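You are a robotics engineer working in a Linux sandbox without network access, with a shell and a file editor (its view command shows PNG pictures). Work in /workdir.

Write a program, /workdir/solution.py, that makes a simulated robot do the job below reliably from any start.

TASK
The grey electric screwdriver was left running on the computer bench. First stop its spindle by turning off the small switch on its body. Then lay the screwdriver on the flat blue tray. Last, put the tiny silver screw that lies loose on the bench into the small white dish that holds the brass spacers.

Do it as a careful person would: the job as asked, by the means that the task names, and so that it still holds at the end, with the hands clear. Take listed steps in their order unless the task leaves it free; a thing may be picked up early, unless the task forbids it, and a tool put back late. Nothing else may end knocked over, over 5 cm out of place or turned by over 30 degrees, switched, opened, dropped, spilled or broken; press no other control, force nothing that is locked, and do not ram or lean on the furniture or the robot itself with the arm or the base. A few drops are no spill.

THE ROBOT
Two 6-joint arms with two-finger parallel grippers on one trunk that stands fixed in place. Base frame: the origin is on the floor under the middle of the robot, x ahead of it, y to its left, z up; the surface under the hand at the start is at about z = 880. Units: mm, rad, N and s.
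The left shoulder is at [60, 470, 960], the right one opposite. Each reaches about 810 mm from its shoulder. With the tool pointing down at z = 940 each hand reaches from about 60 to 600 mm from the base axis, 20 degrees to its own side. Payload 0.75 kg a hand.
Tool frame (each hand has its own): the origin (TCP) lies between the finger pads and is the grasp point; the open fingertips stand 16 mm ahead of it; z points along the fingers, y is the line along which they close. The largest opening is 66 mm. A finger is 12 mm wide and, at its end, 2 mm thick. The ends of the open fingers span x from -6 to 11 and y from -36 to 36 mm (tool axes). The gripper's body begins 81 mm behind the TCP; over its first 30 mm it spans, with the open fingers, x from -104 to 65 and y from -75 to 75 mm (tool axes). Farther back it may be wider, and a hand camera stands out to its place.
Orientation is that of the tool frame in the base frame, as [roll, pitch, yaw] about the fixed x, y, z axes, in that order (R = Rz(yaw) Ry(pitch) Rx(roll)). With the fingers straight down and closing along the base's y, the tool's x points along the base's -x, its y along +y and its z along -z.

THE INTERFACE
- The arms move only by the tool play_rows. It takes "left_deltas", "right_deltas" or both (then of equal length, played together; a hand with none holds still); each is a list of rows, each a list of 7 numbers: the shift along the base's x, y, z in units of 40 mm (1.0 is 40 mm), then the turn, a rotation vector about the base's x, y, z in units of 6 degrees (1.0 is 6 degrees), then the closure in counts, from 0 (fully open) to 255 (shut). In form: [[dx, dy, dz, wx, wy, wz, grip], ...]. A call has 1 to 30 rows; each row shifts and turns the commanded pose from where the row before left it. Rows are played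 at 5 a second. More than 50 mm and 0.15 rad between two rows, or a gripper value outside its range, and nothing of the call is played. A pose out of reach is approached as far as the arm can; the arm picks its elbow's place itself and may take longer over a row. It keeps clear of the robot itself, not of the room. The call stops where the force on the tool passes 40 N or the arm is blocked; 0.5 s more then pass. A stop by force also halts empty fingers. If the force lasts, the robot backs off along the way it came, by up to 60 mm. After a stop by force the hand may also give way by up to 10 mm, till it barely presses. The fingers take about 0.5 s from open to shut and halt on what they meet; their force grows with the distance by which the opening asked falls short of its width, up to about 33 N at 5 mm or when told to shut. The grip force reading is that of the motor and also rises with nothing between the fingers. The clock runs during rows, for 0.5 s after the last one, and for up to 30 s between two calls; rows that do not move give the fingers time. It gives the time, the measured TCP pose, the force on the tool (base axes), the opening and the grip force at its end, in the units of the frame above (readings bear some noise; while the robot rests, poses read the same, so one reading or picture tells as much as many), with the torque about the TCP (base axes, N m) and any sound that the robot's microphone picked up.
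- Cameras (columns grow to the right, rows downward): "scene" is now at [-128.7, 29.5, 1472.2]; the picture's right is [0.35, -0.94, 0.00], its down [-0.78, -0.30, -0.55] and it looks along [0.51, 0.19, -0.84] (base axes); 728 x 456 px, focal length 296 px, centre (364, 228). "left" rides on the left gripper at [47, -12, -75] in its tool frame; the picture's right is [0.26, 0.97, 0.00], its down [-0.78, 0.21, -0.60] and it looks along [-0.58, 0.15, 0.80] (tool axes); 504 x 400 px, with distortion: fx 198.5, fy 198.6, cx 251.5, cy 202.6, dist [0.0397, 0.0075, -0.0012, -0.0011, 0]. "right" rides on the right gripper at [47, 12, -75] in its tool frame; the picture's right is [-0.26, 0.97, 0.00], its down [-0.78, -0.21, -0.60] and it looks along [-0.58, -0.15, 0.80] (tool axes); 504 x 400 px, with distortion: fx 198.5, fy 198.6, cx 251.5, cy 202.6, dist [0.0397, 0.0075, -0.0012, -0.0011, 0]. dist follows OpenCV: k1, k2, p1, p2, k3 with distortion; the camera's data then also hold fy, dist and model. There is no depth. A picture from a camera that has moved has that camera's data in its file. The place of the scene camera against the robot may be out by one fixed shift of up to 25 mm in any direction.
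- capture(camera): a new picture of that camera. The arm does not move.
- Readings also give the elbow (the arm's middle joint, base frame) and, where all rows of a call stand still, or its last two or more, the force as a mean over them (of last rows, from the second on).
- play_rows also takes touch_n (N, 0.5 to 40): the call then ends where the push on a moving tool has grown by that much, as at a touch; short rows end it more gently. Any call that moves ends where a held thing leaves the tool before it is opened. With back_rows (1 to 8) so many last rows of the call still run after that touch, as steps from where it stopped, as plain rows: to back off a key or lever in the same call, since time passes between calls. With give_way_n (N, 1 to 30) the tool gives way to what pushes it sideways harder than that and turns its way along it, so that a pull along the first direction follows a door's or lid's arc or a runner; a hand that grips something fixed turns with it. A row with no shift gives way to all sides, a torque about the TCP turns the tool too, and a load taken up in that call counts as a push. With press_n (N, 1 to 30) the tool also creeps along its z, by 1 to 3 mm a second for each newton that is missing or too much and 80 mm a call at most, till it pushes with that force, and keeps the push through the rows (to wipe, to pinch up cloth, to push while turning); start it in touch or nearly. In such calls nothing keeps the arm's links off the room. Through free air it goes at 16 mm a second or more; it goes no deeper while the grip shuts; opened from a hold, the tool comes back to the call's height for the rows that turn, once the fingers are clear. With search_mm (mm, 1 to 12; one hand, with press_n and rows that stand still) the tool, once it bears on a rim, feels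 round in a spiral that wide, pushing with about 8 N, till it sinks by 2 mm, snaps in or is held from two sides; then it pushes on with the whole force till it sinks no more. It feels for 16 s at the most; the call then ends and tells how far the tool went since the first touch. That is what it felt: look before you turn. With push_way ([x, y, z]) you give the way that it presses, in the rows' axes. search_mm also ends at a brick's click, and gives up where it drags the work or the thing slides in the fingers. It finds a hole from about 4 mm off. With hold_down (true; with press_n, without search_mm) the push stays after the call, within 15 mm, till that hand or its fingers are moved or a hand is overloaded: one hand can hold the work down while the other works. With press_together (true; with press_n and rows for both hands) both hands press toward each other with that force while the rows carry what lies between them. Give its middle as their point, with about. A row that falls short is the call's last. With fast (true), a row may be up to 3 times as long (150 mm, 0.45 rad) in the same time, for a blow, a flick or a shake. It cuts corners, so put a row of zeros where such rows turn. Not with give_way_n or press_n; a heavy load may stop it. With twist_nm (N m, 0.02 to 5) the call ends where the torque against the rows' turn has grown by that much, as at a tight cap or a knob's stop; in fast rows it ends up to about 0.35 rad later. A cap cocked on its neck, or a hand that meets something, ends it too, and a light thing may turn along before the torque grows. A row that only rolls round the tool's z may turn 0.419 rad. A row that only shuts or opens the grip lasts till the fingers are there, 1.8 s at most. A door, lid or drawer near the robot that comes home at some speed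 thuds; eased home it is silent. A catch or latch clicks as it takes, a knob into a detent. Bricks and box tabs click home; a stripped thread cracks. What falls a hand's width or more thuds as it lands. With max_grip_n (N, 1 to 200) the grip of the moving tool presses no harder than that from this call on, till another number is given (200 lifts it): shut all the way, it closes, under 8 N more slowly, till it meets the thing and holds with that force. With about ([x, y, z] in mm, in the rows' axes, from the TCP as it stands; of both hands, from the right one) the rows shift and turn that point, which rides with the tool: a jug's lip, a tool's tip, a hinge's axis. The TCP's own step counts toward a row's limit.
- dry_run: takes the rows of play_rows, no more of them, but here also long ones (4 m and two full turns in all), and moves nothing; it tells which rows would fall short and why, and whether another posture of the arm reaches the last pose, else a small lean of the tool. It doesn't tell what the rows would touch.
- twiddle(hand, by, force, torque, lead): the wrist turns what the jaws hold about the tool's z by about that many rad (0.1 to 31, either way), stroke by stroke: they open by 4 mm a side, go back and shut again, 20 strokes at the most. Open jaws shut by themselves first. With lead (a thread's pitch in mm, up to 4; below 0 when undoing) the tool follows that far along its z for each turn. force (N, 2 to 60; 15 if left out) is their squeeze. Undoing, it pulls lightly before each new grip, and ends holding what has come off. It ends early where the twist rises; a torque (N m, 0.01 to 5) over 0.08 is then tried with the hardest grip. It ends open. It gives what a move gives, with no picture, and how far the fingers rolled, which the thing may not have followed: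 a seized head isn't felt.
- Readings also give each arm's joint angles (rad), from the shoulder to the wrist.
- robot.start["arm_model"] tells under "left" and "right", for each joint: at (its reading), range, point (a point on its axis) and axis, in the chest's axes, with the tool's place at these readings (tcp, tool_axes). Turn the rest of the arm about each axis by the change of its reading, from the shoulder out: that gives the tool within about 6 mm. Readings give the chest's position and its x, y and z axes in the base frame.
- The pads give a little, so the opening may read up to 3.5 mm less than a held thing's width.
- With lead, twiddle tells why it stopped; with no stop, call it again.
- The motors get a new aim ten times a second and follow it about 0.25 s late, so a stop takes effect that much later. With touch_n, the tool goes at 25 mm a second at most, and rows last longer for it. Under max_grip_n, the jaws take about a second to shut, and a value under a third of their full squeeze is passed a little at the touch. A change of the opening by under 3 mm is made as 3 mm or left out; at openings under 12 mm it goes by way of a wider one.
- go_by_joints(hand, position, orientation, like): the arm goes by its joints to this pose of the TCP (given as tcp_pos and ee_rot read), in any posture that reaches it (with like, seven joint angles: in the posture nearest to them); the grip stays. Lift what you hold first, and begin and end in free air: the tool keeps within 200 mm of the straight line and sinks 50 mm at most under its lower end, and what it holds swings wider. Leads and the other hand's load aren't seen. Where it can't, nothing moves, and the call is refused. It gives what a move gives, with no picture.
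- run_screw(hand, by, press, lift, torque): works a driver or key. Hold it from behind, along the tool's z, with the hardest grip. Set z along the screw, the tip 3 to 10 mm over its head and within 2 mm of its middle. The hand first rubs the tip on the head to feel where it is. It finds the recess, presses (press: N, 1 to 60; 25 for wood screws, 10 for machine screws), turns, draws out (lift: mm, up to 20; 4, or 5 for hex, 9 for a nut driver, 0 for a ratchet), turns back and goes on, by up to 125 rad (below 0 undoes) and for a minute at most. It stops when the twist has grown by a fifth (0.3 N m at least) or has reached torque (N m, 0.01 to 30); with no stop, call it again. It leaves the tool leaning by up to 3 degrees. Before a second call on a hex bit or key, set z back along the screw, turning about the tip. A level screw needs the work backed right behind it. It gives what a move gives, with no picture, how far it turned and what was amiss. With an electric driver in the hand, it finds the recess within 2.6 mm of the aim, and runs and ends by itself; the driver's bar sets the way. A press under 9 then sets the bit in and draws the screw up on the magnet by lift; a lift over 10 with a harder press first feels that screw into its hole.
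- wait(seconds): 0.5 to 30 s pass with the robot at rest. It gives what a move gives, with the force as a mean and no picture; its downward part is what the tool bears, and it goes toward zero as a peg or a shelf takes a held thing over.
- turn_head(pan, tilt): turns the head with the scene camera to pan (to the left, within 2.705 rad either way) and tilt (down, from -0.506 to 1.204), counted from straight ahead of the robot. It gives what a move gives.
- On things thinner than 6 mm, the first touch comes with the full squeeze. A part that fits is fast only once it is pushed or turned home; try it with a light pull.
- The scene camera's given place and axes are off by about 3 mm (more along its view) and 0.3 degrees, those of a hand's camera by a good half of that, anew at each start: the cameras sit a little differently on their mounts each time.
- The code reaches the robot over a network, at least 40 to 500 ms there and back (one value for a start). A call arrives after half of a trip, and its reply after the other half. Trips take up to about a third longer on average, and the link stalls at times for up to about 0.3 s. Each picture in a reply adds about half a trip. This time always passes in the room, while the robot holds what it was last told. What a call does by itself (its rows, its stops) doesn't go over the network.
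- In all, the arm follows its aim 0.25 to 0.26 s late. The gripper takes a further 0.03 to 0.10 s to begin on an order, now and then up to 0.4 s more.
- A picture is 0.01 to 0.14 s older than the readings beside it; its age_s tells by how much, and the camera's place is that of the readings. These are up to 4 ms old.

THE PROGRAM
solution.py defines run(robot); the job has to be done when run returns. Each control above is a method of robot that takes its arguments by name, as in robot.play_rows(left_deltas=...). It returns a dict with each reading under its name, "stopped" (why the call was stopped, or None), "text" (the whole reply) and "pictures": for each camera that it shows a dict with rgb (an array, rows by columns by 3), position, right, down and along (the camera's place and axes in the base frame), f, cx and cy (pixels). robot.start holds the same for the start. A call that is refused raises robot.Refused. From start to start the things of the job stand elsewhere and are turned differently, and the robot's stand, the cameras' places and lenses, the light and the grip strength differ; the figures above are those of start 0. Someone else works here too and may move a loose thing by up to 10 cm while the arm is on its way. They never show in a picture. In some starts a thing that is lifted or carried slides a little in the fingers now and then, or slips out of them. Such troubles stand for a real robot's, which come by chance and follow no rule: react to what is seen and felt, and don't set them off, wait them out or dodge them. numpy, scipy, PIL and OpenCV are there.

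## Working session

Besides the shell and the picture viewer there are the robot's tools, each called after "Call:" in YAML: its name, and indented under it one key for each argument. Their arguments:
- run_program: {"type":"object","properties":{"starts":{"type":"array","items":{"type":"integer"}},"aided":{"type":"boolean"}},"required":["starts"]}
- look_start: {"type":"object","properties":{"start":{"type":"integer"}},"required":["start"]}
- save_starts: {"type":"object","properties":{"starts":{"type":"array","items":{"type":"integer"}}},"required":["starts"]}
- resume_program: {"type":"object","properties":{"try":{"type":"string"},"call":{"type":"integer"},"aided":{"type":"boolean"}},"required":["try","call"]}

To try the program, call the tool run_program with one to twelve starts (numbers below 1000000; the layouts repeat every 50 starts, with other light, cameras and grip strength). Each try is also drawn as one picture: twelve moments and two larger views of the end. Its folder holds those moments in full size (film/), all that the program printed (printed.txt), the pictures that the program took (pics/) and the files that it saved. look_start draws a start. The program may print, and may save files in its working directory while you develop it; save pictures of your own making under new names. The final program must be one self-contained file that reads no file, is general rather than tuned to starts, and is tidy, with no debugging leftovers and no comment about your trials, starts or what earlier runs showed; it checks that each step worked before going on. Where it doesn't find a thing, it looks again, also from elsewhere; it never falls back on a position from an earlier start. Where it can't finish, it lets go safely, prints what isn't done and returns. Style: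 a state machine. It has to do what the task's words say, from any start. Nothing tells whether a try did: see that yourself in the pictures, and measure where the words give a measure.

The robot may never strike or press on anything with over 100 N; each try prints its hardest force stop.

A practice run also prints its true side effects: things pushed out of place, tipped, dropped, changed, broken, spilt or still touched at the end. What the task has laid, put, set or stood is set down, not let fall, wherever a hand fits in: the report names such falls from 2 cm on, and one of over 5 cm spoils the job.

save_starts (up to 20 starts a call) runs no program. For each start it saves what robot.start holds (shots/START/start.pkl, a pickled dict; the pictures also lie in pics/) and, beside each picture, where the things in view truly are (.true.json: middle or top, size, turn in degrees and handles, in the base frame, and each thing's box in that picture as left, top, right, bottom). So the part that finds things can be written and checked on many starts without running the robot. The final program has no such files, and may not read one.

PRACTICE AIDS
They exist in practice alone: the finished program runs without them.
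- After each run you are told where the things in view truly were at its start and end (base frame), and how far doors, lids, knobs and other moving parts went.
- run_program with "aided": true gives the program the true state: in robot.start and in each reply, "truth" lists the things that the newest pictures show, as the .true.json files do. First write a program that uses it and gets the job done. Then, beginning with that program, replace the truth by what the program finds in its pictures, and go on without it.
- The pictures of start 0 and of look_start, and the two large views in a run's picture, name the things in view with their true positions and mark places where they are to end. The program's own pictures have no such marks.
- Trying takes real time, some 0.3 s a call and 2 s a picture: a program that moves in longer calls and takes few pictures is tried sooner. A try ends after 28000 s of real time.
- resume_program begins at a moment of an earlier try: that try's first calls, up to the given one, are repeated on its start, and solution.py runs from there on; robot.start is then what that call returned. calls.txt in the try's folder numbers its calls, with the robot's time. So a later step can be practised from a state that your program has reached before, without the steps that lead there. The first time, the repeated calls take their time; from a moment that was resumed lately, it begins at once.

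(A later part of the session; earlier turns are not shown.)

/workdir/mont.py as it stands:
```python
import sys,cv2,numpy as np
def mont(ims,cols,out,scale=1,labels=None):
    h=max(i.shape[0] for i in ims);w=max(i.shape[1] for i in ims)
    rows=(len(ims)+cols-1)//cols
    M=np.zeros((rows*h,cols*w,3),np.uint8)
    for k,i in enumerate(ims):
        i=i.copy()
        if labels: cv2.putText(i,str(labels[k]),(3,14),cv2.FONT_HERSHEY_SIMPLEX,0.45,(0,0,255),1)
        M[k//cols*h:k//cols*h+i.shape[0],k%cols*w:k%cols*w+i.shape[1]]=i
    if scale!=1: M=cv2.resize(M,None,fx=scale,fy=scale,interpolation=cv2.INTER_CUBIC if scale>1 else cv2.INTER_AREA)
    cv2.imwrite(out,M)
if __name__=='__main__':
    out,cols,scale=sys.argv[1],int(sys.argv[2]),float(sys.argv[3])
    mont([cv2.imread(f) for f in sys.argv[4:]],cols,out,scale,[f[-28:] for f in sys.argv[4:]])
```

View /workdir/v/a.png

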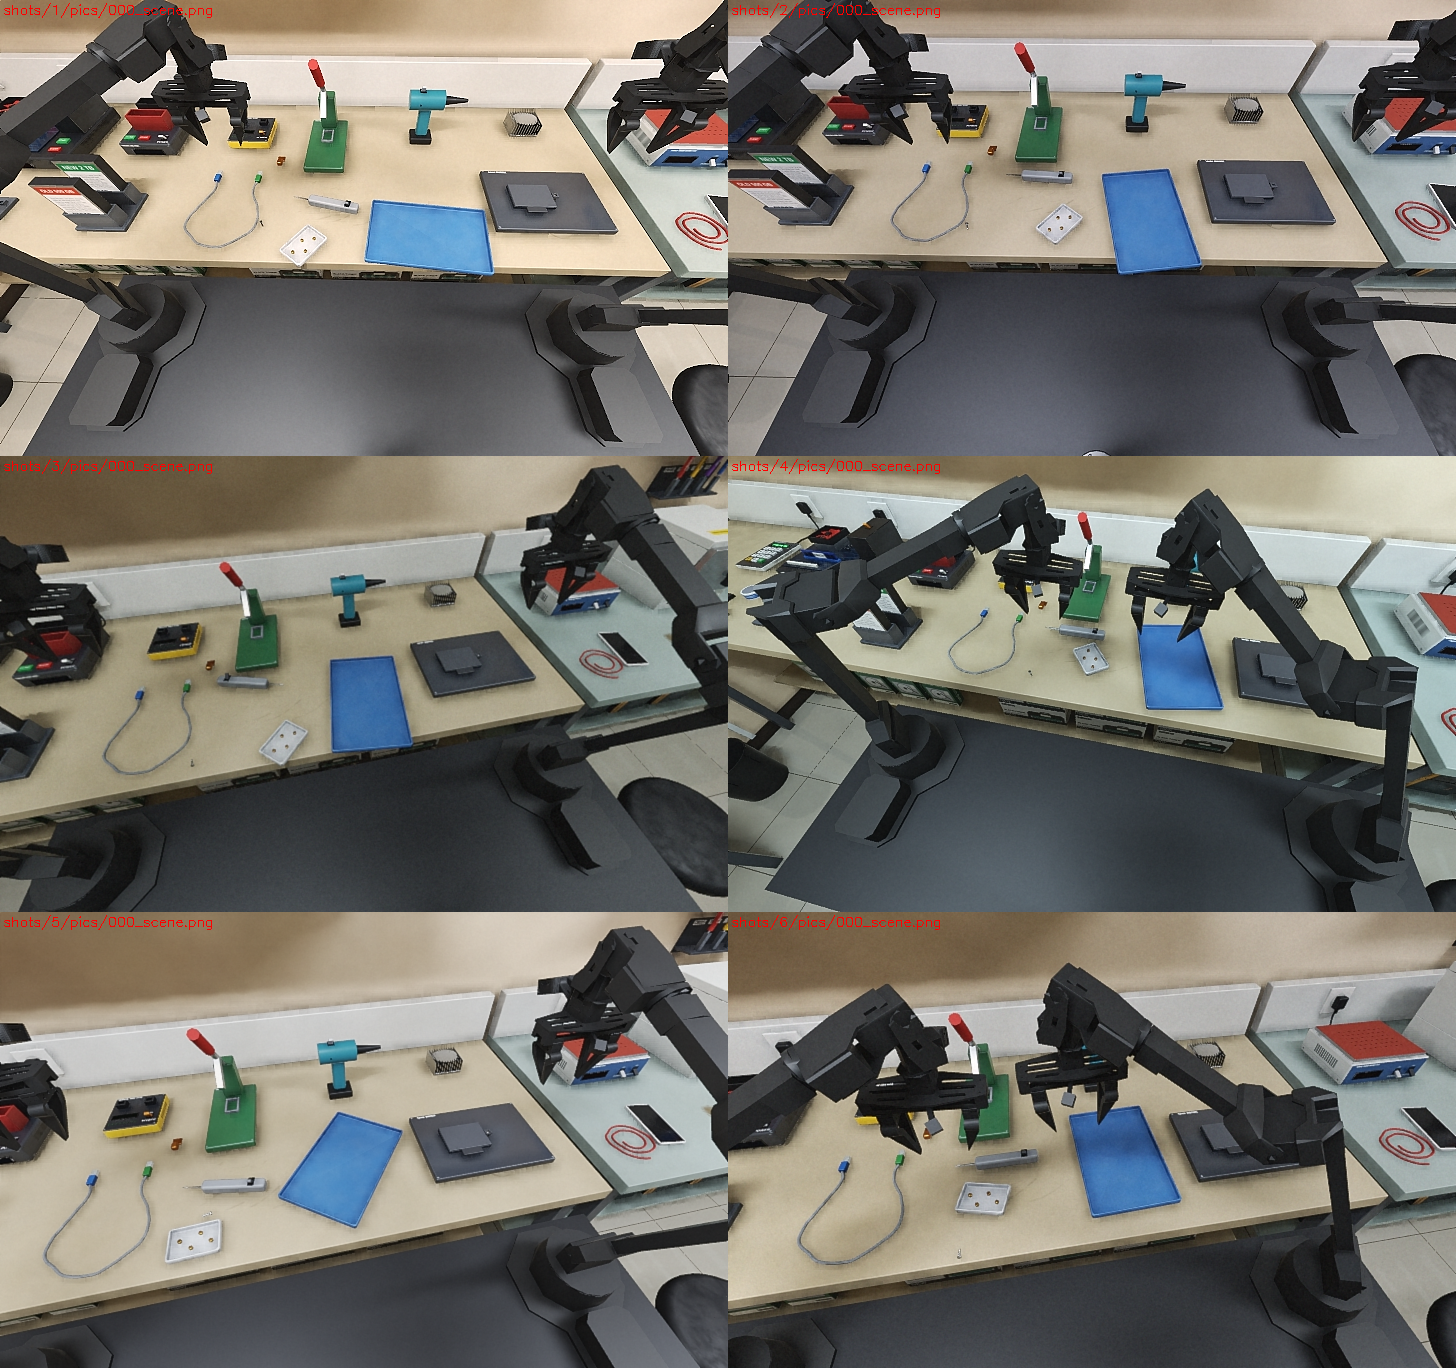

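View /workdir/v/b.png

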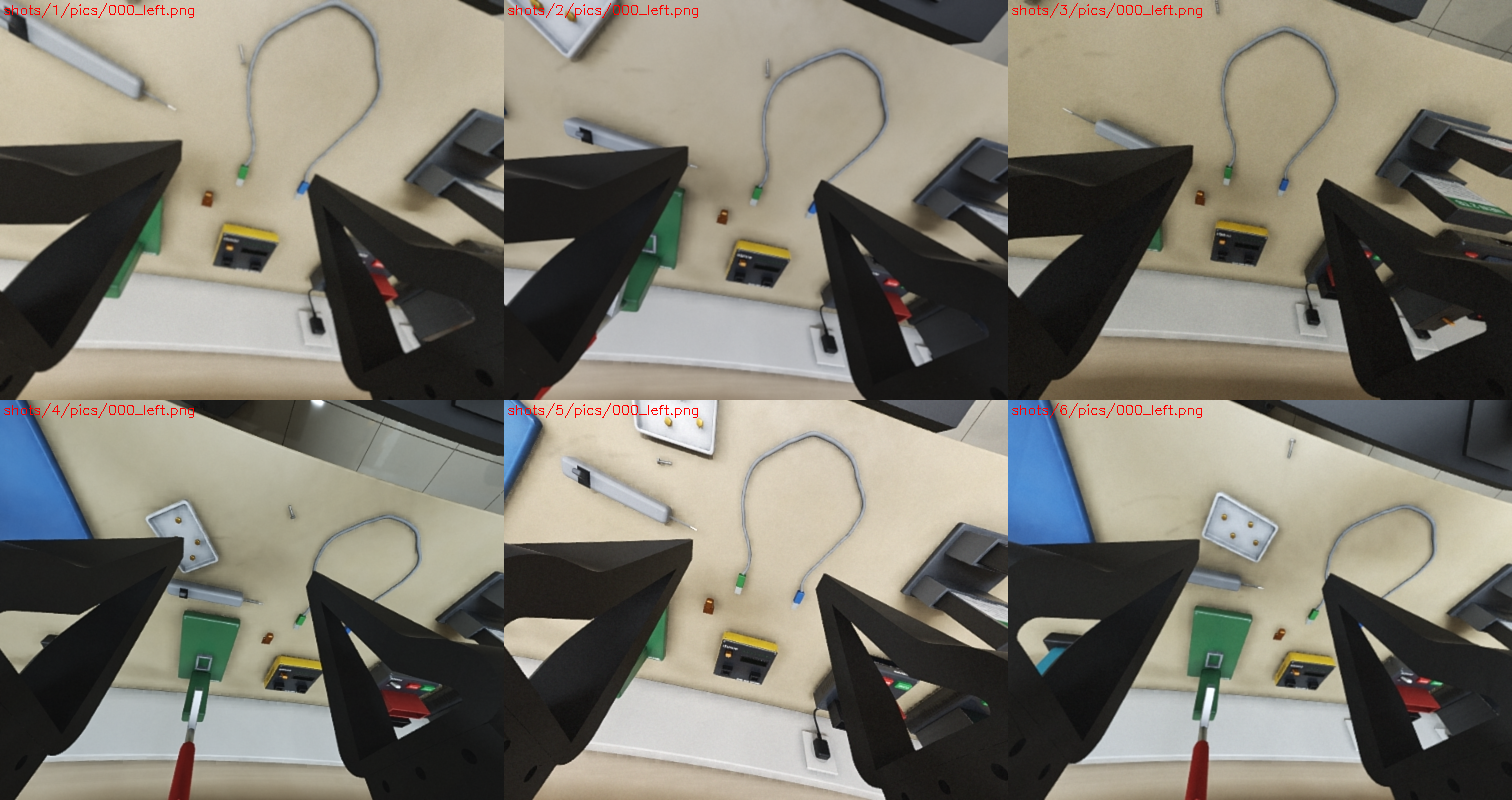

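```bash
cd /workdir; cat > tab2.py <<'E'
import json,pickle,glob,sys,numpy as np
for s in sorted(int(x.split('/')[1]) for x in glob.glob('shots/*')):
    th={}
    for c in ('scene','left','right'):
        for t in json.load(open(f'shots/{s}/pics/000_{c}.true.json'))['things']:
            th.setdefault(t['name'],t)
    d=th['electric screwdriver']; w=th.get('electric screwdriver switch'); p=th.get('crimping press lever')
    if w:
        a=np.radians(d['yaw']);R=np.array([[np.cos(a),np.sin(a),0],[-np.sin(a),np.cos(a),0],[0,0,1]])
        f=lambda q:np.round(R@(np.array(q)-d['centre']),0).tolist()
        if s<4: print(w)
        print(s,d['yaw'],d['tilt'],f(w['centre']),[f(h) for h in w['handles']],np.round(R@w['axis'],2),f(w['pivot']) if 'pivot' in w else None,w['now'],w['shut_open'], 'lever',p and p['handles'], np.array(p['handles'][0])-d['centre'] if p else None)
print([t for t in th.values() if 'crimp' in t['name']])
E
python3 tab2.py
python3 - <<'E'
import cv2,json,sys
sys.path.insert(0,'/workdir')
from mont import mont
ims=[]
import glob
for s in range(40):
    for t in json.load(open(f'/workdir/shots/{s}/pics/000_left.true.json'))['things']:
        if t['name']=='electric screwdriver switch' and 'box' in t:
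            b=t['box'];im=cv2.imread(f'/workdir/shots/{s}/pics/000_left.png')
            im=cv2.copyMakeBorder(im,40,40,40,40,0)
            x=(b[0]+b[2])//2+40;y=(b[1]+b[3])//2+40
            ims.append(cv2.resize(im[y-30:y+30,x-30:x+30],None,fx=5,fy=5,interpolation=cv2.INTER_CUBIC))
print(len(ims))
mont(ims[:15],5,'/workdir/v/a.png')
E
```

```text
{'name': 'electric screwdriver switch', 'centre': [359.0, 51.0, 912.0], 'handles': [[356.0, 51.0, 917.0]], 'moves': 'turns', 'axis': [-0.22, -0.98, 0.0], 'pivot': [362.0, 50.0, 906.0], 'now': 28.0, 'shut_open': [-28.0, 28.0]}
1 77.0 0 [-62.0, 3.0, 19.0] [[-63.0, 6.0, 24.0]] [-1.   -0.01  0.  ] [-63.0, -0.0, 13.0] 28.0 [-28.0, 28.0] lever [[592.0, 130.0, 1133.0]] [216.  19. 240.]
{'name': 'electric screwdriver switch', 'centre': [432.0, 101.0, 912.0], 'handles': [[429.0, 101.0, 917.0]], 'moves': 'turns', 'axis': [-0.06, -1.0, 0.0], 'pivot': [435.0, 101.0, 906.0], 'now': 28.0, 'shut_open': [-28.0, 28.0]}
2 86.0 0 [-62.0, 3.0, 19.0] [[-63.0, 6.0, 24.0]] [-1.   -0.01  0.  ] [-62.0, -0.0, 13.0] 28.0 [-28.0, 28.0] lever [[592.0, 180.0, 1133.0]] [153.  17. 240.]
4 90.0 0 [-62.0, 3.0, 19.0] [[-62.0, 6.0, 24.0]] [-1. -0.  0.] [-62.0, -0.0, 13.0] 28.0 [-28.0, 28.0] lever [[642.0, 180.0, 1133.0]] [152.  -2. 240.]
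5 81.0 0 [-62.0, 3.0, 19.0] [[-62.0, 6.0, 24.0]] [-1.    0.01  0.  ] [-62.0, 0.0, 13.0] 28.0 [-28.0, 28.0] lever [[592.0, 180.0, 1133.0]] [209.  -7. 240.]
7 88.0 0 [-62.0, 3.0, 19.0] [[-62.0, 6.0, 24.0]] [-1.    0.01  0.  ] [-62.0, -0.0, 13.0] 28.0 [-28.0, 28.0] lever [[642.0, 230.0, 1133.0]] [224.  27. 240.]
9 -56.0 0 [-62.0, 3.0, 19.0] [[-62.0, 6.0, 24.0]] [-1.    0.01  0.  ] [-63.0, 0.0, 13.0] 28.0 [-28.0, 28.0] lever [[592.0, 180.0, 1133.0]] [201.  14. 240.]
11 -107.0 0 [-63.0, 4.0, 19.0] [[-62.0, 6.0, 24.0]] [-1. -0.  0.] [-63.0, 1.0, 13.0] 28.0 [-28.0, 28.0] lever [[642.0, 230.0, 1133.0]] [159. -54. 240.]
12 -88.0 0 [-62.0, 4.0, 19.0] [[-62.0, 6.0, 24.0]] [-1.  0.  0.] [-62.0, 1.0, 13.0] 28.0 [-28.0, 28.0] lever [[642.0, 30.0, 1133.0]] [141.  14. 240.]
13 -57.0 0 [-63.0, 4.0, 19.0] [[-63.0, 6.0, 24.0]] [-1.  0.  0.] [-63.0, 0.0, 13.0] 28.0 [-28.0, 28.0] lever [[592.0, 180.0, 1133.0]] [182.  34. 240.]
14 -89.0 0 [-62.0, 3.0, 19.0] [[-62.0, 6.0, 24.0]] [-1. -0.  0.] [-62.0, 0.0, 13.0] 28.0 [-28.0, 28.0] lever [[642.0, 230.0, 1133.0]] [214. -28. 240.]
16 80.0 0 [-63.0, 3.0, 19.0] [[-62.0, 5.0, 24.0]] [-1.    0.01  0.  ] [-62.0, 0.0, 13.0] 28.0 [-28.0, 28.0] lever [[592.0, 180.0, 1133.0]] [178.  13. 240.]
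17 -72.0 0 [-63.0, 4.0, 19.0] [[-62.0, 6.0, 24.0]] [-1. -0.  0.] [-63.0, -0.0, 13.0] 28.0 [-28.0, 28.0] lever [[642.0, 30.0, 1133.0]] [150.   8. 240.]
18 -124.0 0 [-63.0, 4.0, 19.0] [[-62.0, 6.0, 24.0]] [-1.  0.  0.] [-62.0, 0.0, 13.0] 28.0 [-28.0, 28.0] lever [[642.0, 180.0, 1133.0]] [190.  35. 240.]
19 118.0 0 [-63.0, 4.0, 19.0] [[-62.0, 6.0, 24.0]] [-1.    0.01  0.  ] [-62.0, 0.0, 13.0] 28.0 [-28.0, 28.0] lever None None
20 108.0 0 [-63.0, 4.0, 19.0] [[-62.0, 6.0, 24.0]] [-1. -0.  0.] [-63.0, -0.0, 13.0] 28.0 [-28.0, 28.0] lever [[592.0, 180.0, 1133.0]] [185.  56. 240.]
22 -83.0 0 [-62.0, 4.0, 19.0] [[-62.0, 7.0, 24.0]] [-1.  0.  0.] [-62.0, 1.0, 13.0] 28.0 [-28.0, 28.0] lever [[592.0, 180.0, 1133.0]] [144. -26. 240.]
25 80.0 0 [-63.0, 3.0, 19.0] [[-62.0, 6.0, 24.0]] [-1.    0.01  0.  ] [-62.0, 0.0, 13.0] 28.0 [-28.0, 28.0] lever [[592.0, 230.0, 1133.0]] [186.   4. 240.]
26 101.0 0 [-62.0, 4.0, 19.0] [[-62.0, 6.0, 24.0]] [-1.    0.01  0.  ] [-62.0, 1.0, 13.0] 28.0 [-28.0, 28.0] lever [[642.0, 130.0, 1133.0]] [167. -47. 240.]
28 -106.0 0 [-62.0, 3.0, 19.0] [[-63.0, 5.0, 24.0]] [-1.  0.  0.] [-62.0, -0.0, 13.0] 28.0 [-28.0, 28.0] lever [[592.0, 230.0, 1133.0]] [147. -40. 240.]
29 -96.0 0 [-62.0, 4.0, 19.0] [[-62.0, 6.0, 24.0]] [-1.    0.01  0.  ] [-62.0, 0.0, 13.0] 28.0 [-28.0, 28.0] lever [[642.0, 230.0, 1133.0]] [144.  -6. 240.]
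30 84.0 0 [-62.0, 3.0, 19.0] [[-62.0, 6.0, 24.0]] [-1. -0.  0.] [-62.0, -1.0, 13.0] 28.0 [-28.0, 28.0] lever [[592.0, 180.0, 1133.0]] [212. -58. 240.]
32 -89.0 0 [-62.0, 4.0, 19.0] [[-62.0, 6.0, 24.0]] [-1.    0.01  0.  ] [-62.0, 0.0, 13.0] 28.0 [-28.0, 28.0] lever [[592.0, 180.0, 1133.0]] [124.  -2. 240.]
33 127.0 0 [-63.0, 3.0, 19.0] [[-63.0, 5.0, 24.0]] [-1.  0.  0.] [-63.0, -0.0, 13.0] 28.0 [-28.0, 28.0] lever [[592.0, 180.0, 1133.0]] [174. -23. 240.]
34 -177.0 0 [-62.0, 3.0, 19.0] [[-62.0, 5.0, 24.0]] [-1.  0.  0.] [-62.0, -1.0, 13.0] 28.0 [-28.0, 28.0] lever [[592.0, 180.0, 1133.0]] [205.  57. 240.]
36 90.0 0 [-62.0, 3.0, 19.0] [[-62.0, 6.0, 24.0]] [-1. -0.  0.] [-62.0, -0.0, 13.0] 28.0 [-28.0, 28.0] lever [[592.0, 180.0, 1133.0]] [152.  -2. 240.]
39 167.0 0 [-62.0, 3.0, 19.0] [[-62.0, 6.0, 24.0]] [-0.99 -0.    0.  ] [-63.0, -0.0, 13.0] 28.0 [-28.0, 28.0] lever [[592.0, 180.0, 1133.0]] [272. -33. 240.]
[{'name': 'crimping press lever', 'centre': [621.0, 180.0, 1087.0], 'handles': [[592.0, 180.0, 1133.0]], 'moves': 'turns', 'axis': [0.0, -1.0, 0.0], 'pivot': [708.0, 180.0, 995.0], 'now': -0.0, 'shut_open': [0.0, 50.0], 'box': [262, 36, 295, 111]}]
26
```

View /workdir/v/a.png

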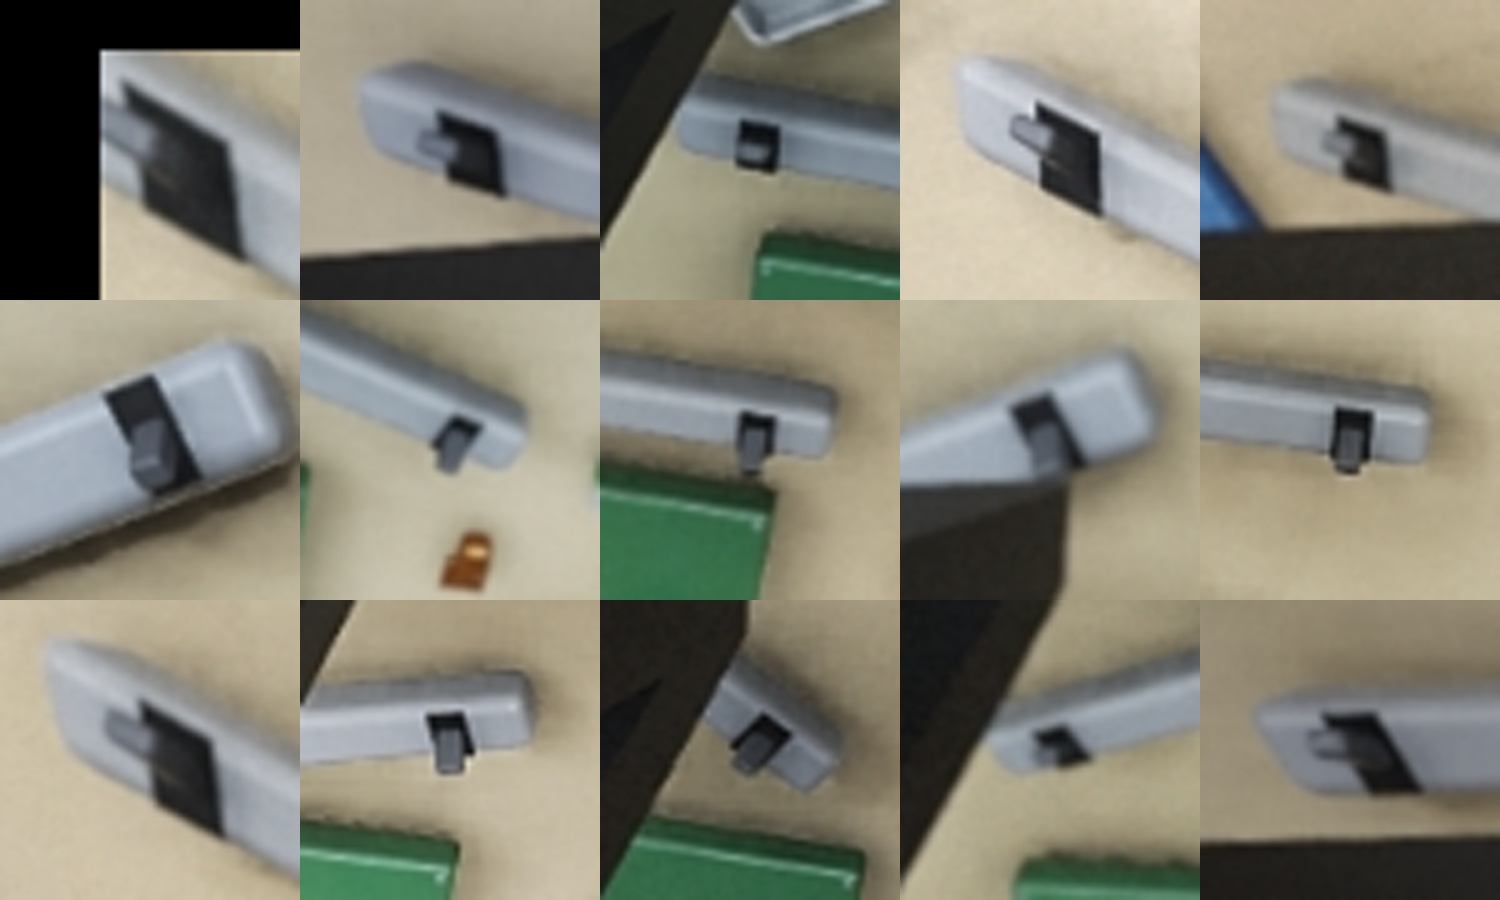

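```bash
cd /workdir; cat > solution.py <<'E'
import numpy as np, pickle
from scipy.spatial.transform import Rotation as Rot
def Rof(e): return Rot.from_euler('xyz',e).as_matrix()
def down(yaw): return Rot.from_euler('z',yaw).as_matrix()@np.diag([-1.,1,-1])
def run(robot):
    s=robot.start
    print([k for k in dir(robot) if not k.startswith('_')])
    T={t['name']:t for t in s['truth']} if isinstance(s['truth'],list) else s['truth']
    print(type(s['truth']), list(T))
    log=[]
    st=dict(p=np.array(s['left_tcp_pos']),R=Rof(s['left_ee_rot']))
    def go(p,R,g=0,**k):
        dp=np.array(p)-st['p']; w=Rot.from_matrix(R@st['R'].T).as_rotvec()
        n=int(max(1,np.ceil(np.linalg.norm(dp)/25),np.ceil(np.linalg.norm(w)/0.12)))
        rows=[list(dp/n/40)+list(w/n/np.radians(6))+[g]]*n
        r=robot.play_rows(left_deltas=rows,**k)
        st['p']=np.array(p,float);st['R']=R
        print('GO',np.round(p,1),np.round(Rot.from_matrix(R).as_euler('xyz'),3)); print(r['text']); print(list(r['pictures']),[k for k in r])
        return r
    d=T['electric screwdriver'];c=np.array(d['centre']);a=np.radians(d['yaw'])
    sw=c+np.array([np.cos(a),np.sin(a),0])*-62
    r=robot.wait(seconds=1);print(r['text'])
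    for z in (1080,1030,980,945):
        r=go([sw[0],sw[1],z],down(0))
        r=robot.capture(camera='left'); log.append(r); print(r['text'])
    r=robot.wait(seconds=1);print(r['text'])
    for g in (100,180,255):
        r=go([sw[0],sw[1],945],down(0),g)
        r=robot.capture(camera='left'); log.append(r)
    r=robot.capture(camera='scene'); log.append(r)
    r=robot.dry_run(left_deltas=[[10,0,0,0,0,0,0]]);print(r)
    pickle.dump(log,open('log.pkl','wb'))
E
```

```text
(no output)
```

Call:
run_program:
  starts: [5]
  aided: true

```text
start 5: the program ran to its end; ended at 13 s after 18 calls; force stops 0; side effects: none; picture: runs/003_start5/film.png
truly, at the start (base frame, mm): electric screwdriver switch middle [370.0, 126.0, 912.0], turned to 28.0 degrees (shut -28.0, open 28.0); electric screwdriver middle [383.0, 187.0, 893.0], turned 81.0 degrees; repair tray middle [400.0, -91.0, 887.0], turned -35.0 degrees; hex screw middle [323.0, 221.0, 884.0], turned -170.0 degrees; parts dish middle [263.0, 237.0, 887.0], turned -87.0 degrees; laptop service hatch middle [390.0, -392.0, 912.0], turned to -0.0 degrees (shut 0.0, open 110.0); patch cable middle [330.0, 430.0, 883.0]; laptop base middle [398.0, -430.0, 895.0], turned -90.0 degrees; brass board spacer middle [268.0, 266.0, 887.0], turned -80.0 degrees; network plug middle [477.0, 370.0, 886.0], turned -90.0 degrees; brass board spacer middle [279.0, 228.0, 887.0], turned -34.0 degrees; network plug middle [477.0, 490.0, 886.0], turned -90.0 degrees; cable lug middle [550.0, 320.0, 887.0], turned 90.0 degrees; crimping press lever middle [621.0, 180.0, 1087.0], turned to -0.0 degrees (shut 0.0, open 50.0); cable tester power switch middle [634.0, 387.0, 923.0], turned to -28.0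 degrees (shut -28.0, open 28.0); hard disk middle [300.0, 730.0, 965.0], turned -90.0 degrees
truly, at the end (base frame, mm): electric screwdriver middle [433.0, 146.0, 893.0], turned 79.0 degrees; repair tray middle [400.0, -91.0, 887.0], turned -35.0 degrees; hex screw middle [323.0, 221.0, 884.0], turned -170.0 degrees; parts dish middle [263.0, 237.0, 887.0], turned -87.0 degrees; brass board spacer middle [279.0, 228.0, 887.0], turned -34.0 degrees; cable lug middle [550.0, 320.0, 887.0], turned 90.0 degrees; network plug middle [477.0, 370.0, 886.0], turned -90.0 degrees; laptop service hatch middle [390.0, -392.0, 912.0], turned to -0.0 degrees (shut 0.0, open 110.0); crimping press middle [618.0, 180.0, 945.0], turned -90.0 degrees; laptop base middle [398.0, -430.0, 895.0], turned -90.0 degrees; crimping press lever middle [621.0, 180.0, 1087.0], turned to -0.0 degrees (shut 0.0, open 50.0); patch cable middle [330.0, 430.0, 883.0]; network plug middle [477.0, 490.0, 886.0], turned -90.0 degrees; air duster middle [668.0, -155.0, 964.0], turned -90.0 degrees; cable tester middle [668.0, 430.0, 904.0], turned -90.0 degrees; audio lead middle [318.0, -814.0, 883.0]
truly, parts that move: electric screwdriver switch turns from -28 (shut) to 28 (open) degrees: 28 at the start, 28 to 28 on the way, 28 at the end; laptop service hatch turns from 0 (shut) to 110 (open) degrees: -0 at the start, -0 to -0 on the way, -0 at the end; crimping press lever turns from 0 (shut) to 50 (open) degrees: -0 at the start, -0 to -0 on the way, -0 at the end; cable tester power switch turns from -28 (shut) to 28 (open) degrees: -28 at the start, -28 to -28 on the way, -28 at the end
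: [433.0, 146.0, 893.0], 'size': [185.0, 26.0, 26.0], 'yaw': 79.0, 'tilt': 0, 'foot_top_z': [880.0, 906.0]}, {'name': 'repair tray', 'centre': [400.0, -91.0, 887.0], 'size': [300.0, 190.0, 14.0], 'yaw': -35.0, 'tilt': 0, 'foot_top_z': [880.0, 894.0]}, {'name': 'hex screw', 'centre': [323.0, 221.0, 884.0], 'size': [8.0, 19.0, 7.0], 'yaw': -170.0, 'tilt': 0, 'foot_top_z': [880.0, 887.0]}, {'name': 'parts dish', 'centre': [263.0, 237.0, 887.0], 'size': [100.0, 70.0, 14.0], 'yaw': -87.0, 'tilt': 0, 'foot_top_z': [880.0, 894.0]}, {'name': 'brass board spacer', 'centre': [279.0, 228.0, 887.0], 'size': [9.0, 9.0, 6.0], 'yaw': -34.0, 'tilt': 0, 'foot_top_z': [884.0, 890.0]}, {'name': 'cable lug', 'centre': [550.0, 320.0, 887.0], 'size': [22.0, 42.0, 15.0], 'yaw': 90.0, 'tilt': 0, 'foot_top_z': [880.0, 895.0]}, {'name': 'network plug', 'centre': [477.0, 370.0, 886.0], 'size': [14.0, 12.0, 42.0], 'yaw': -90.0, 'tilt': 90, 'foot_top_z': [880.0, 892.0]}, {'name': 'laptop service hatch', 'centre': [390.0, -392.0, 912.0], 'handles': [[349.0, -390.0, 910.0]], 'moves': 'turns', 'axis': [0.0, 1.0, 0.0], 'pivot': [437.0, -390.0, 914.0], 'now': -0.0, 'shut_open': [0.0, 110.0]}, {'name': 'crimping press', 'centre': [618.0, 180.0, 945.0], 'size': [120.0, 240.0, 130.0], 'yaw': -90.0, 'tilt': 0, 'foot_top_z': [880.0, 1010.0]}, {'name': 'laptop base', 'centre': [398.0, -430.0, 895.0], 'size': [300.0, 210.0, 30.0], 'yaw': -90.0, 'tilt': 0, 'foot_top_z': [880.0, 910.0]}, {'name': 'crimping press lever', 'centre': [621.0, 180.0, 1087.0], 'handles': [[592.0, 180.0, 1133.0]], 'moves': 'turns', 'axis': [0.0, -1.0, 0.0], 'pivot': [708.0, 180.0, 995.0], 'now': -0.0, 'shut_open': [0.0, 50.0]}, {'name': 'patch cable', 'centre': [330.0, 430.0, 883.0], 'corners': [[282.0, 513.0, 883.0], [278.0, 352.0, 883.0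], [455.0, 370.0, 886.0], [455.0, 490.0, 886.0]], 'top_z': 886.0}, {'name': 'network plug', 'centre': [477.0, 490.0, 886.0], 'size': [14.0, 12.0, 42.0], 'yaw': -90.0, 'tilt': 90, 'foot_top_z': [880.0, 892.0]}, {'name': 'air duster', 'centre': [668.0, -155.0, 964.0], 'size': [170.0, 56.0, 168.0], 'yaw': -90.0, 'tilt': 0, 'foot_top_z': [880.0, 1048.0]}, {'name': 'cable tester', 'centre': [668.0, 430.0, 904.0], 'size': [130.0, 130.0, 49.0], 'yaw': -90.0, 'tilt': 0, 'foot_top_z': [880.0, 929.0]}, {'name': 'audio lead', 'centre': [318.0, -814.0, 883.0], 'corners': [[259.0, -814.0, 883.0], [312.0, -872.0, 883.0], [371.0, -826.0, 883.0], [327.0, -760.0, 883.0]], 'top_z': 883.0}], 'pictures': {}}
```

```bash
cd /workdir; ls -R runs | head -60; cat runs/003_start5/calls.txt; cut -c1-400 runs/003_start5/printed.txt | grep -v '^right_\|^chest\|^head' | head -120
```

```text
runs:
003_start5

runs/003_start5:
calls.txt
film
film.png
log.pkl
pics
printed.txt
solution.py

runs/003_start5/film:
00_0s.png
01_0s.png
02_6s.png
03_6s.png
04_6s.png
05_11s.png
06_11s.png
07_13s.png
08_13s.png
09_13s.png
10_13s.png
11_13s.png

runs/003_start5/pics:
000_left.json
000_left.png
000_right.json
000_right.png
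000_scene.json
000_scene.png
003_left.json
003_left.png
006_left.json
006_left.png
008_left.json
008_left.png
010_left.json
010_left.png
014_left.json
014_left.png
016_left.json
016_left.png
018_left.json
018_left.png
019_scene.json
019_scene.png
1 1.6 s wait
2 4.4 s play_rows
3 4.5 s capture
4 5.6 s play_rows
5 5.7 s capture
6 6.7 s play_rows
7 6.8 s capture
8 7.9 s play_rows
9 8.0 s capture
10 9.7 s wait
11 10.7 s play_rows
12 10.8 s capture
13 11.8 s play_rows
14 11.9 s capture
15 13.0 s play_rows
16 13.1 s capture
17 13.3 s capture
18 13.4 s dry_run
['Refused', 'start']
<class 'list'> ['electric screwdriver switch', 'electric screwdriver', 'repair tray', 'hex screw', 'parts dish', 'laptop service hatch', 'patch cable', 'laptop base', 'brass board spacer', 'network plug', 'cable lug', 'crimping press lever', 'cable tester power switch', 'hard disk']
clock: 1.6
left_tcp_pos: [334.6, 375.4, 1150.9]
left_ee_rot: [3.14, -0.007, 3.14]
left_force: [3.0, 0.0, 4.1]
left_mean force: [2.85, -0.29, 3.65]
left_torque: [0.02, 0.34, -0.05]
left_opening: 65.9
left_gripper_force: 0.1
left_joint angles: [0.332, -0.182, 0.0, 1.466, 0.0, 1.866, 0.328]
left_elbow: [64.1, 469.0, 1266.1]
GO [ 373.3  125.8 1080. ] [3.142 0.    3.142]
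clock: 4.4
left_tcp_pos: [371.4, 127.4, 1076.5]
left_ee_rot: [3.135, 0.0, 3.14]
left_force: [-13.1, 16.4, -10.2]
left_torque: [-0.3, -0.17, -0.05]
left_opening: 65.9
left_gripper_force: 0.0
left_joint angles: [0.834, 0.396, 0.0, 0.965, -0.003, 1.785, 0.831]
left_elbow: [175.0, 344.0, 1214.0]
left joints allow a turn about the tool's z of: [3.84, -2.094]
[] ['stopped', 'text', 'clock', 'left_tcp_pos', 'left_ee_rot', 'left_force', 'left_torque', 'left_opening', 'left_gripper_force', 'left_joint angles', 'left_elbow', 'right_tcp_pos', 'right_ee_rot', 'right_force', 'right_torque', 'right_opening', 'right_gripper_force', 'right_joint angles', 'right_elbow', "left joints allow a turn about the tool's z of", 'chest position', 'chest axes', 'head pan, t
taken
GO [ 373.3  125.8 1030. ] [3.142 0.    3.142]
clock: 5.6
left_tcp_pos: [373.2, 124.8, 1019.3]
left_ee_rot: [3.121, -0.014, 3.14]
left_force: [11.7, -13.0, 5.5]
left_torque: [0.18, 0.26, -0.07]
left_opening: 65.9
left_gripper_force: 0.0
left_joint angles: [0.836, 0.398, 0.0, 1.154, -0.003, 1.614, 0.833]
left_elbow: [174.9, 342.9, 1213.0]
left joints allow a turn about the tool's z of: [3.84, -2.094]
[] ['stopped', 'text', 'clock', 'left_tcp_pos', 'left_ee_rot', 'left_force', 'left_torque', 'left_opening', 'left_gripper_force', 'left_joint angles', 'left_elbow', 'right_tcp_pos', 'right_ee_rot', 'right_force', 'right_torque', 'right_opening', 'right_gripper_force', 'right_joint angles', 'right_elbow', "left joints allow a turn about the tool's z of", 'chest position', 'chest axes', 'head pan, t
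taken
GO [373.3 125.8 980. ] [3.142 0.    3.142]
clock: 6.7
left_tcp_pos: [372.6, 125.8, 973.5]
left_ee_rot: [3.126, -0.008, 3.14]
left_force: [7.6, -9.1, 3.8]
left_torque: [0.15, 0.26, -0.03]
left_opening: 65.9
left_gripper_force: 0.0
left_joint angles: [0.836, 0.398, 0.0, 1.307, -0.003, 1.454, 0.834]
left_elbow: [175.0, 342.9, 1213.9]
left joints allow a turn about the tool's z of: [3.84, -2.094]
[] ['stopped', 'text', 'clock', 'left_tcp_pos', 'left_ee_rot', 'left_force', 'left_torque', 'left_opening', 'left_gripper_force', 'left_joint angles', 'left_elbow', 'right_tcp_pos', 'right_ee_rot', 'right_force', 'right_torque', 'right_opening', 'right_gripper_force', 'right_joint angles', 'right_elbow', "left joints allow a turn about the tool's z of", 'chest position', 'chest axes', 'head pan, t
taken
GO [373.3 125.8 945. ] [3.142 0.    3.142]
clock: 7.9
left_tcp_pos: [371.9, 126.4, 947.7]
left_ee_rot: [3.14, 0.005, 3.14]
left_force: [0.7, -1.4, 5.5]
left_torque: [0.17, 0.31, 0.0]
left_opening: 65.9
left_gripper_force: 0.1
left_joint angles: [0.836, 0.398, 0.0, 1.396, -0.003, 1.346, 0.834]
left_elbow: [175.0, 342.9, 1213.9]
left joints allow a turn about the tool's z of: [3.84, -2.094]
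[] ['stopped', 'text', 'clock', 'left_tcp_pos', 'left_ee_rot', 'left_force', 'left_torque', 'left_opening', 'left_gripper_force', 'left_joint angles', 'left_elbow', 'right_tcp_pos', 'right_ee_rot', 'right_force', 'right_torque', 'right_opening', 'right_gripper_force', 'right_joint angles', 'right_elbow', "left joints allow a turn about the tool's z of", 'chest position', 'chest axes', 'head pan, t
taken
clock: 9.7
left_tcp_pos: [371.9, 126.7, 946.6]
left_ee_rot: [3.14, 0.005, 3.14]
left_force: [1.4, -2.5, 4.6]
left_mean force: [2.05, -1.78, 5.51]
left_torque: [0.19, 0.27, 0.0]
left_opening: 65.9
left_gripper_force: 0.0
left_joint angles: [0.836, 0.398, 0.0, 1.4, -0.003, 1.344, 0.834]
left_elbow: [175.0, 342.9, 1213.9]
GO [373.3 125.8 945. ] [3.142 0.    3.142]
clock: 10.7
left_tcp_pos: [372.2, 126.2, 946.0]
left_ee_rot: [-3.142, 0.007, 3.14]
left_force: [2.0, -2.7, 5.4]
left_mean force: [2.08, -2.44, 5.8]
left_torque: [0.29, 0.16, 0.01]
left_opening: 40.0
left_gripper_force: 0.0
left_joint angles: [0.836, 0.398, 0.0, 1.401, -0.003, 1.339, 0.834]
left_elbow: [174.9, 343.0, 1213.0]
left joints allow a turn about the tool's z of: [3.84, -2.094]
[] ['stopped', 'text', 'clock', 'left_tcp_pos', 'left_ee_rot', 'left_force', 'left_mean force', 'left_torque', 'left_opening', 'left_gripper_force', 'left_joint angles', 'left_elbow', 'right_tcp_pos', 'right_ee_rot', 'right_force', 'right_mean force', 'right_torque', 'right_opening', 'right_gripper_force', 'right_joint angles', 'right_elbow', "left joints allow a turn about the tool's z of", 'ches
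GO [373.3 125.8 945. ] [3.142 0.    3.142]
clock: 11.8
left_tcp_pos: [372.1, 126.3, 945.6]
left_ee_rot: [3.138, 0.009, 3.138]
left_force: [-0.5, 2.1, 3.1]
left_mean force: [0.79, -0.39, 4.01]
left_torque: [-0.06, 0.06, -0.02]
left_opening: 19.0
left_gripper_force: 0.1
left_joint angles: [0.838, 0.398, 0.0, 1.401, -0.009, 1.339, 0.836]
left_elbow: [174.9, 343.0, 1213.0]
left joints allow a turn about the tool's z of: [3.84, -2.094]
[] ['stopped', 'text', 'clock', 'left_tcp_pos', 'left_ee_rot', 'left_force', 'left_mean force', 'left_torque', 'left_opening', 'left_gripper_force', 'left_joint angles', 'left_elbow', 'right_tcp_pos', 'right_ee_rot', 'right_force', 'right_mean force', 'right_torque', 'right_opening', 'right_gripper_force', 'right_joint angles', 'right_elbow', "left joints allow a turn about the tool's z of", 'ches
GO [373.3 125.8 945. ] [3.142 0.    3.142]
clock: 13.0
left_tcp_pos: [371.9, 126.5, 944.2]
left_ee_rot: [3.138, 0.009, 3.138]
left_force: [3.4, -3.4, 4.8]
left_mean force: [2.34, -2.24, 4.4]
left_torque: [0.3, 0.18, -0.01]
left_opening: 0.0
left_gripper_force: 25.9
left_joint angles: [0.838, 0.398, 0.0, 1.405, -0.009, 1.333, 0.836]
left_elbow: [174.9, 343.0, 1213.0]
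left joints allow a turn about the tool's z of: [3.84, -2.094]
[] ['stopped', 'text', 'clock', 'left_tcp_pos', 'left_ee_rot', 'left_force', 'left_mean force', 'left_torque', 'left_opening', 'left_gripper_force', 'left_joint angles', 'left_elbow', 'right_tcp_pos', 'right_ee_rot', 'right_force', 'right_mean force', 'right_torque', 'right_opening', 'right_gripper_force', 'right_joint angles', 'right_elbow', "left joints allow a turn about the tool's z of", 'ches
{'stopped': None, 'text': 'left hand would fall short: row 1 (row 1: the arm is stretched; short by 246.0 mm and 0.0 rad; no clear posture reaches the last pose from here)', 'left hand would fall short': 'row 1 (row 1: the arm is stretched; short by 246.0 mm and 0.0 rad; no clear posture reaches the last pose from here)', 'truth': [{'name': 'electric screwdriver', 'centre': [433.0, 146.0, 893.0], 
```

View /workdir/runs/003_start5/film.png

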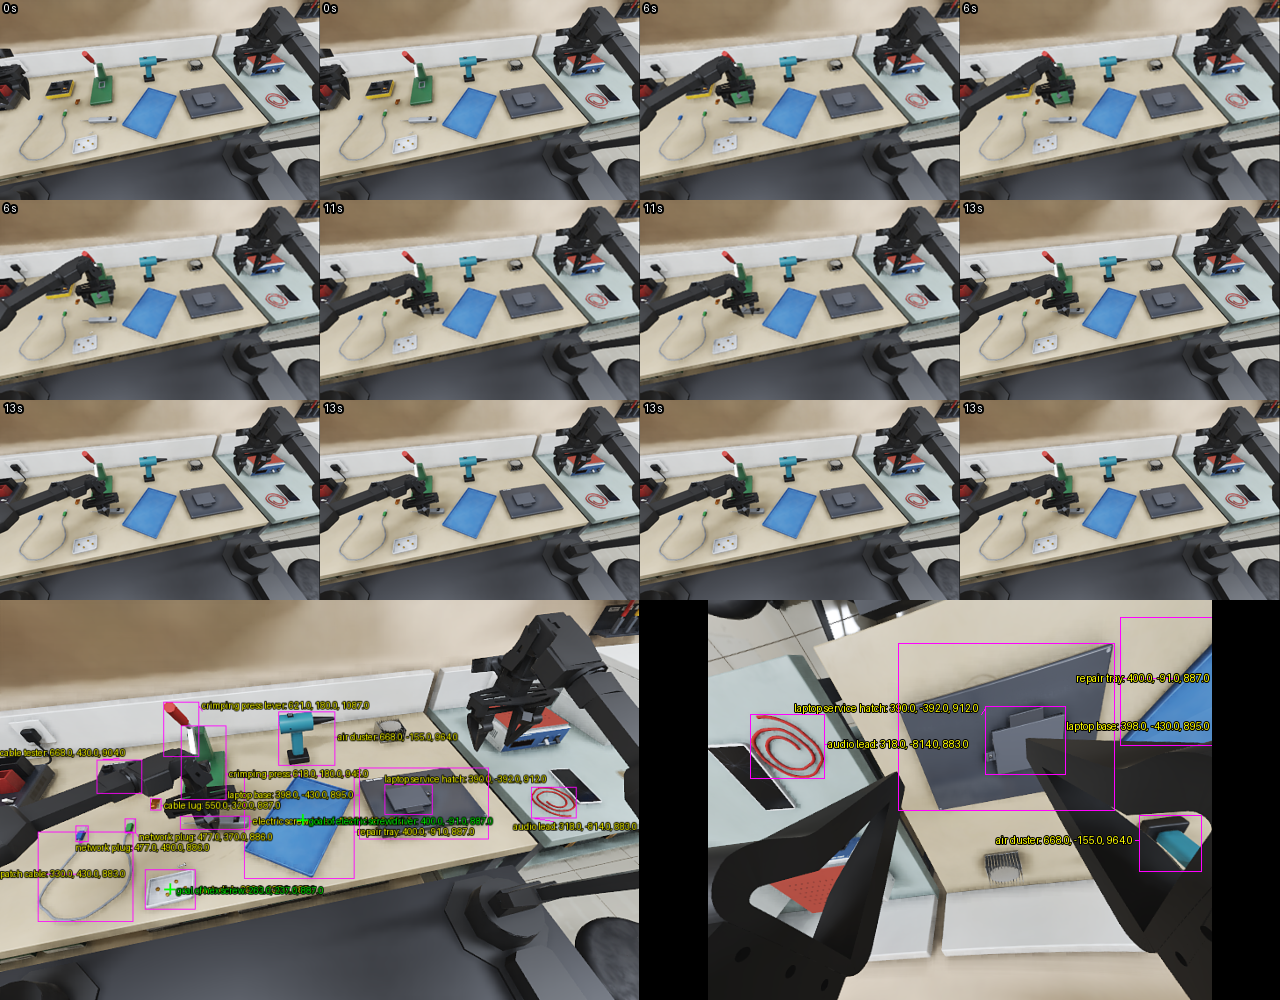

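```bash
cd /workdir; python3 mont.py v/a.png 3 1 runs/003_start5/pics/0{03,06,08,10,14,18}_left.png; python3 - <<'E'
import pickle
L=pickle.load(open('/workdir/runs/003_start5/log.pkl','rb'))
for r in L[:4]:
    print({k:v for k,v in r.items() if k not in('truth','pictures')})
    for c,p in r['pictures'].items(): print(c,{a:b for a,b in p.items() if a!='rgb'})
    print([t for t in r['truth'] if 'screwdriver' in t['name']])
E
```

```text
{'stopped': None, 'text': 'taken', 'taken': ''}
left {'position': array([ 324. ,  113.5, 1151.5]), 'right': array([-0.2541,  0.9672,  0.0049]), 'down': array([0.7761, 0.2009, 0.5978]), 'along': array([ 0.5772,  0.1557, -0.8017]), 'f': 198.5, 'cx': 251.5, 'cy': 202.6, 'fy': 198.6, 'dist': array([ 0.0397,  0.0075, -0.0012, -0.0011,  0.    ]), 'model': 'radial', 'age_s': 0.029}
[{'name': 'electric screwdriver switch', 'centre': [370.0, 126.0, 912.0], 'handles': [[367.0, 127.0, 917.0]], 'moves': 'turns', 'axis': [-0.17, -0.99, 0.0], 'pivot': [373.0, 126.0, 906.0], 'now': 28.0, 'shut_open': [-28.0, 28.0]}, {'name': 'electric screwdriver', 'centre': [383.0, 187.0, 893.0], 'size': [185.0, 26.0, 26.0], 'yaw': 81.0, 'tilt': 0, 'foot_top_z': [880.0, 906.0]}]
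{'stopped': None, 'text': 'taken', 'taken': ''}
left {'position': array([ 326.5,  110.3, 1093.9]), 'right': array([-0.2545,  0.9668,  0.0231]), 'down': array([0.7841, 0.1923, 0.5901]), 'along': array([ 0.566 ,  0.1684, -0.807 ]), 'f': 198.5, 'cx': 251.5, 'cy': 202.6, 'fy': 198.6, 'dist': array([ 0.0397,  0.0075, -0.0012, -0.0011,  0.    ]), 'model': 'radial', 'age_s': 0.025}
[{'name': 'electric screwdriver switch', 'centre': [370.0, 126.0, 912.0], 'handles': [[367.0, 127.0, 917.0]], 'moves': 'turns', 'axis': [-0.17, -0.99, 0.0], 'pivot': [373.0, 126.0, 906.0], 'now': 28.0, 'shut_open': [-28.0, 28.0]}, {'name': 'electric screwdriver', 'centre': [383.0, 187.0, 893.0], 'size': [185.0, 26.0, 26.0], 'yaw': 81.0, 'tilt': 0, 'foot_top_z': [880.0, 906.0]}]
{'stopped': None, 'text': 'taken', 'taken': ''}
left {'position': array([ 325.6,  111.8, 1048.4]), 'right': array([-0.2556,  0.9667,  0.0155]), 'down': array([0.7803, 0.1968, 0.5937]), 'along': array([ 0.5709,  0.1638, -0.8045]), 'f': 198.5, 'cx': 251.5, 'cy': 202.6, 'fy': 198.6, 'dist': array([ 0.0397,  0.0075, -0.0012, -0.0011,  0.    ]), 'model': 'radial', 'age_s': 0.042}
[{'name': 'electric screwdriver switch', 'centre': [370.0, 126.0, 912.0], 'handles': [[367.0, 127.0, 917.0]], 'moves': 'turns', 'axis': [-0.17, -0.99, 0.0], 'pivot': [373.0, 126.0, 906.0], 'now': 28.0, 'shut_open': [-28.0, 28.0]}, {'name': 'electric screwdriver', 'centre': [383.0, 187.0, 893.0], 'size': [185.0, 26.0, 26.0], 'yaw': 81.0, 'tilt': 0, 'foot_top_z': [880.0, 906.0]}]
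{'stopped': None, 'text': 'taken', 'taken': ''}
left {'position': array([ 323.9,  113.7, 1022. ]), 'right': array([-0.2554,  0.9669, -0.0016]), 'down': array([0.7725, 0.205 , 0.601 ]), 'along': array([ 0.5813,  0.1522, -0.7993]), 'f': 198.5, 'cx': 251.5, 'cy': 202.6, 'fy': 198.6, 'dist': array([ 0.0397,  0.0075, -0.0012, -0.0011,  0.    ]), 'model': 'radial', 'age_s': 0.048}
[{'name': 'electric screwdriver switch', 'centre': [399.0, 102.0, 912.0], 'handles': [[396.0, 102.0, 917.0]], 'moves': 'turns', 'axis': [-0.17, -0.99, 0.0], 'pivot': [402.0, 101.0, 906.0], 'now': 28.0, 'shut_open': [-28.0, 28.0]}, {'name': 'electric screwdriver', 'centre': [413.0, 163.0, 893.0], 'size': [185.0, 26.0, 26.0], 'yaw': 80.0, 'tilt': 0, 'foot_top_z': [880.0, 906.0]}]
```

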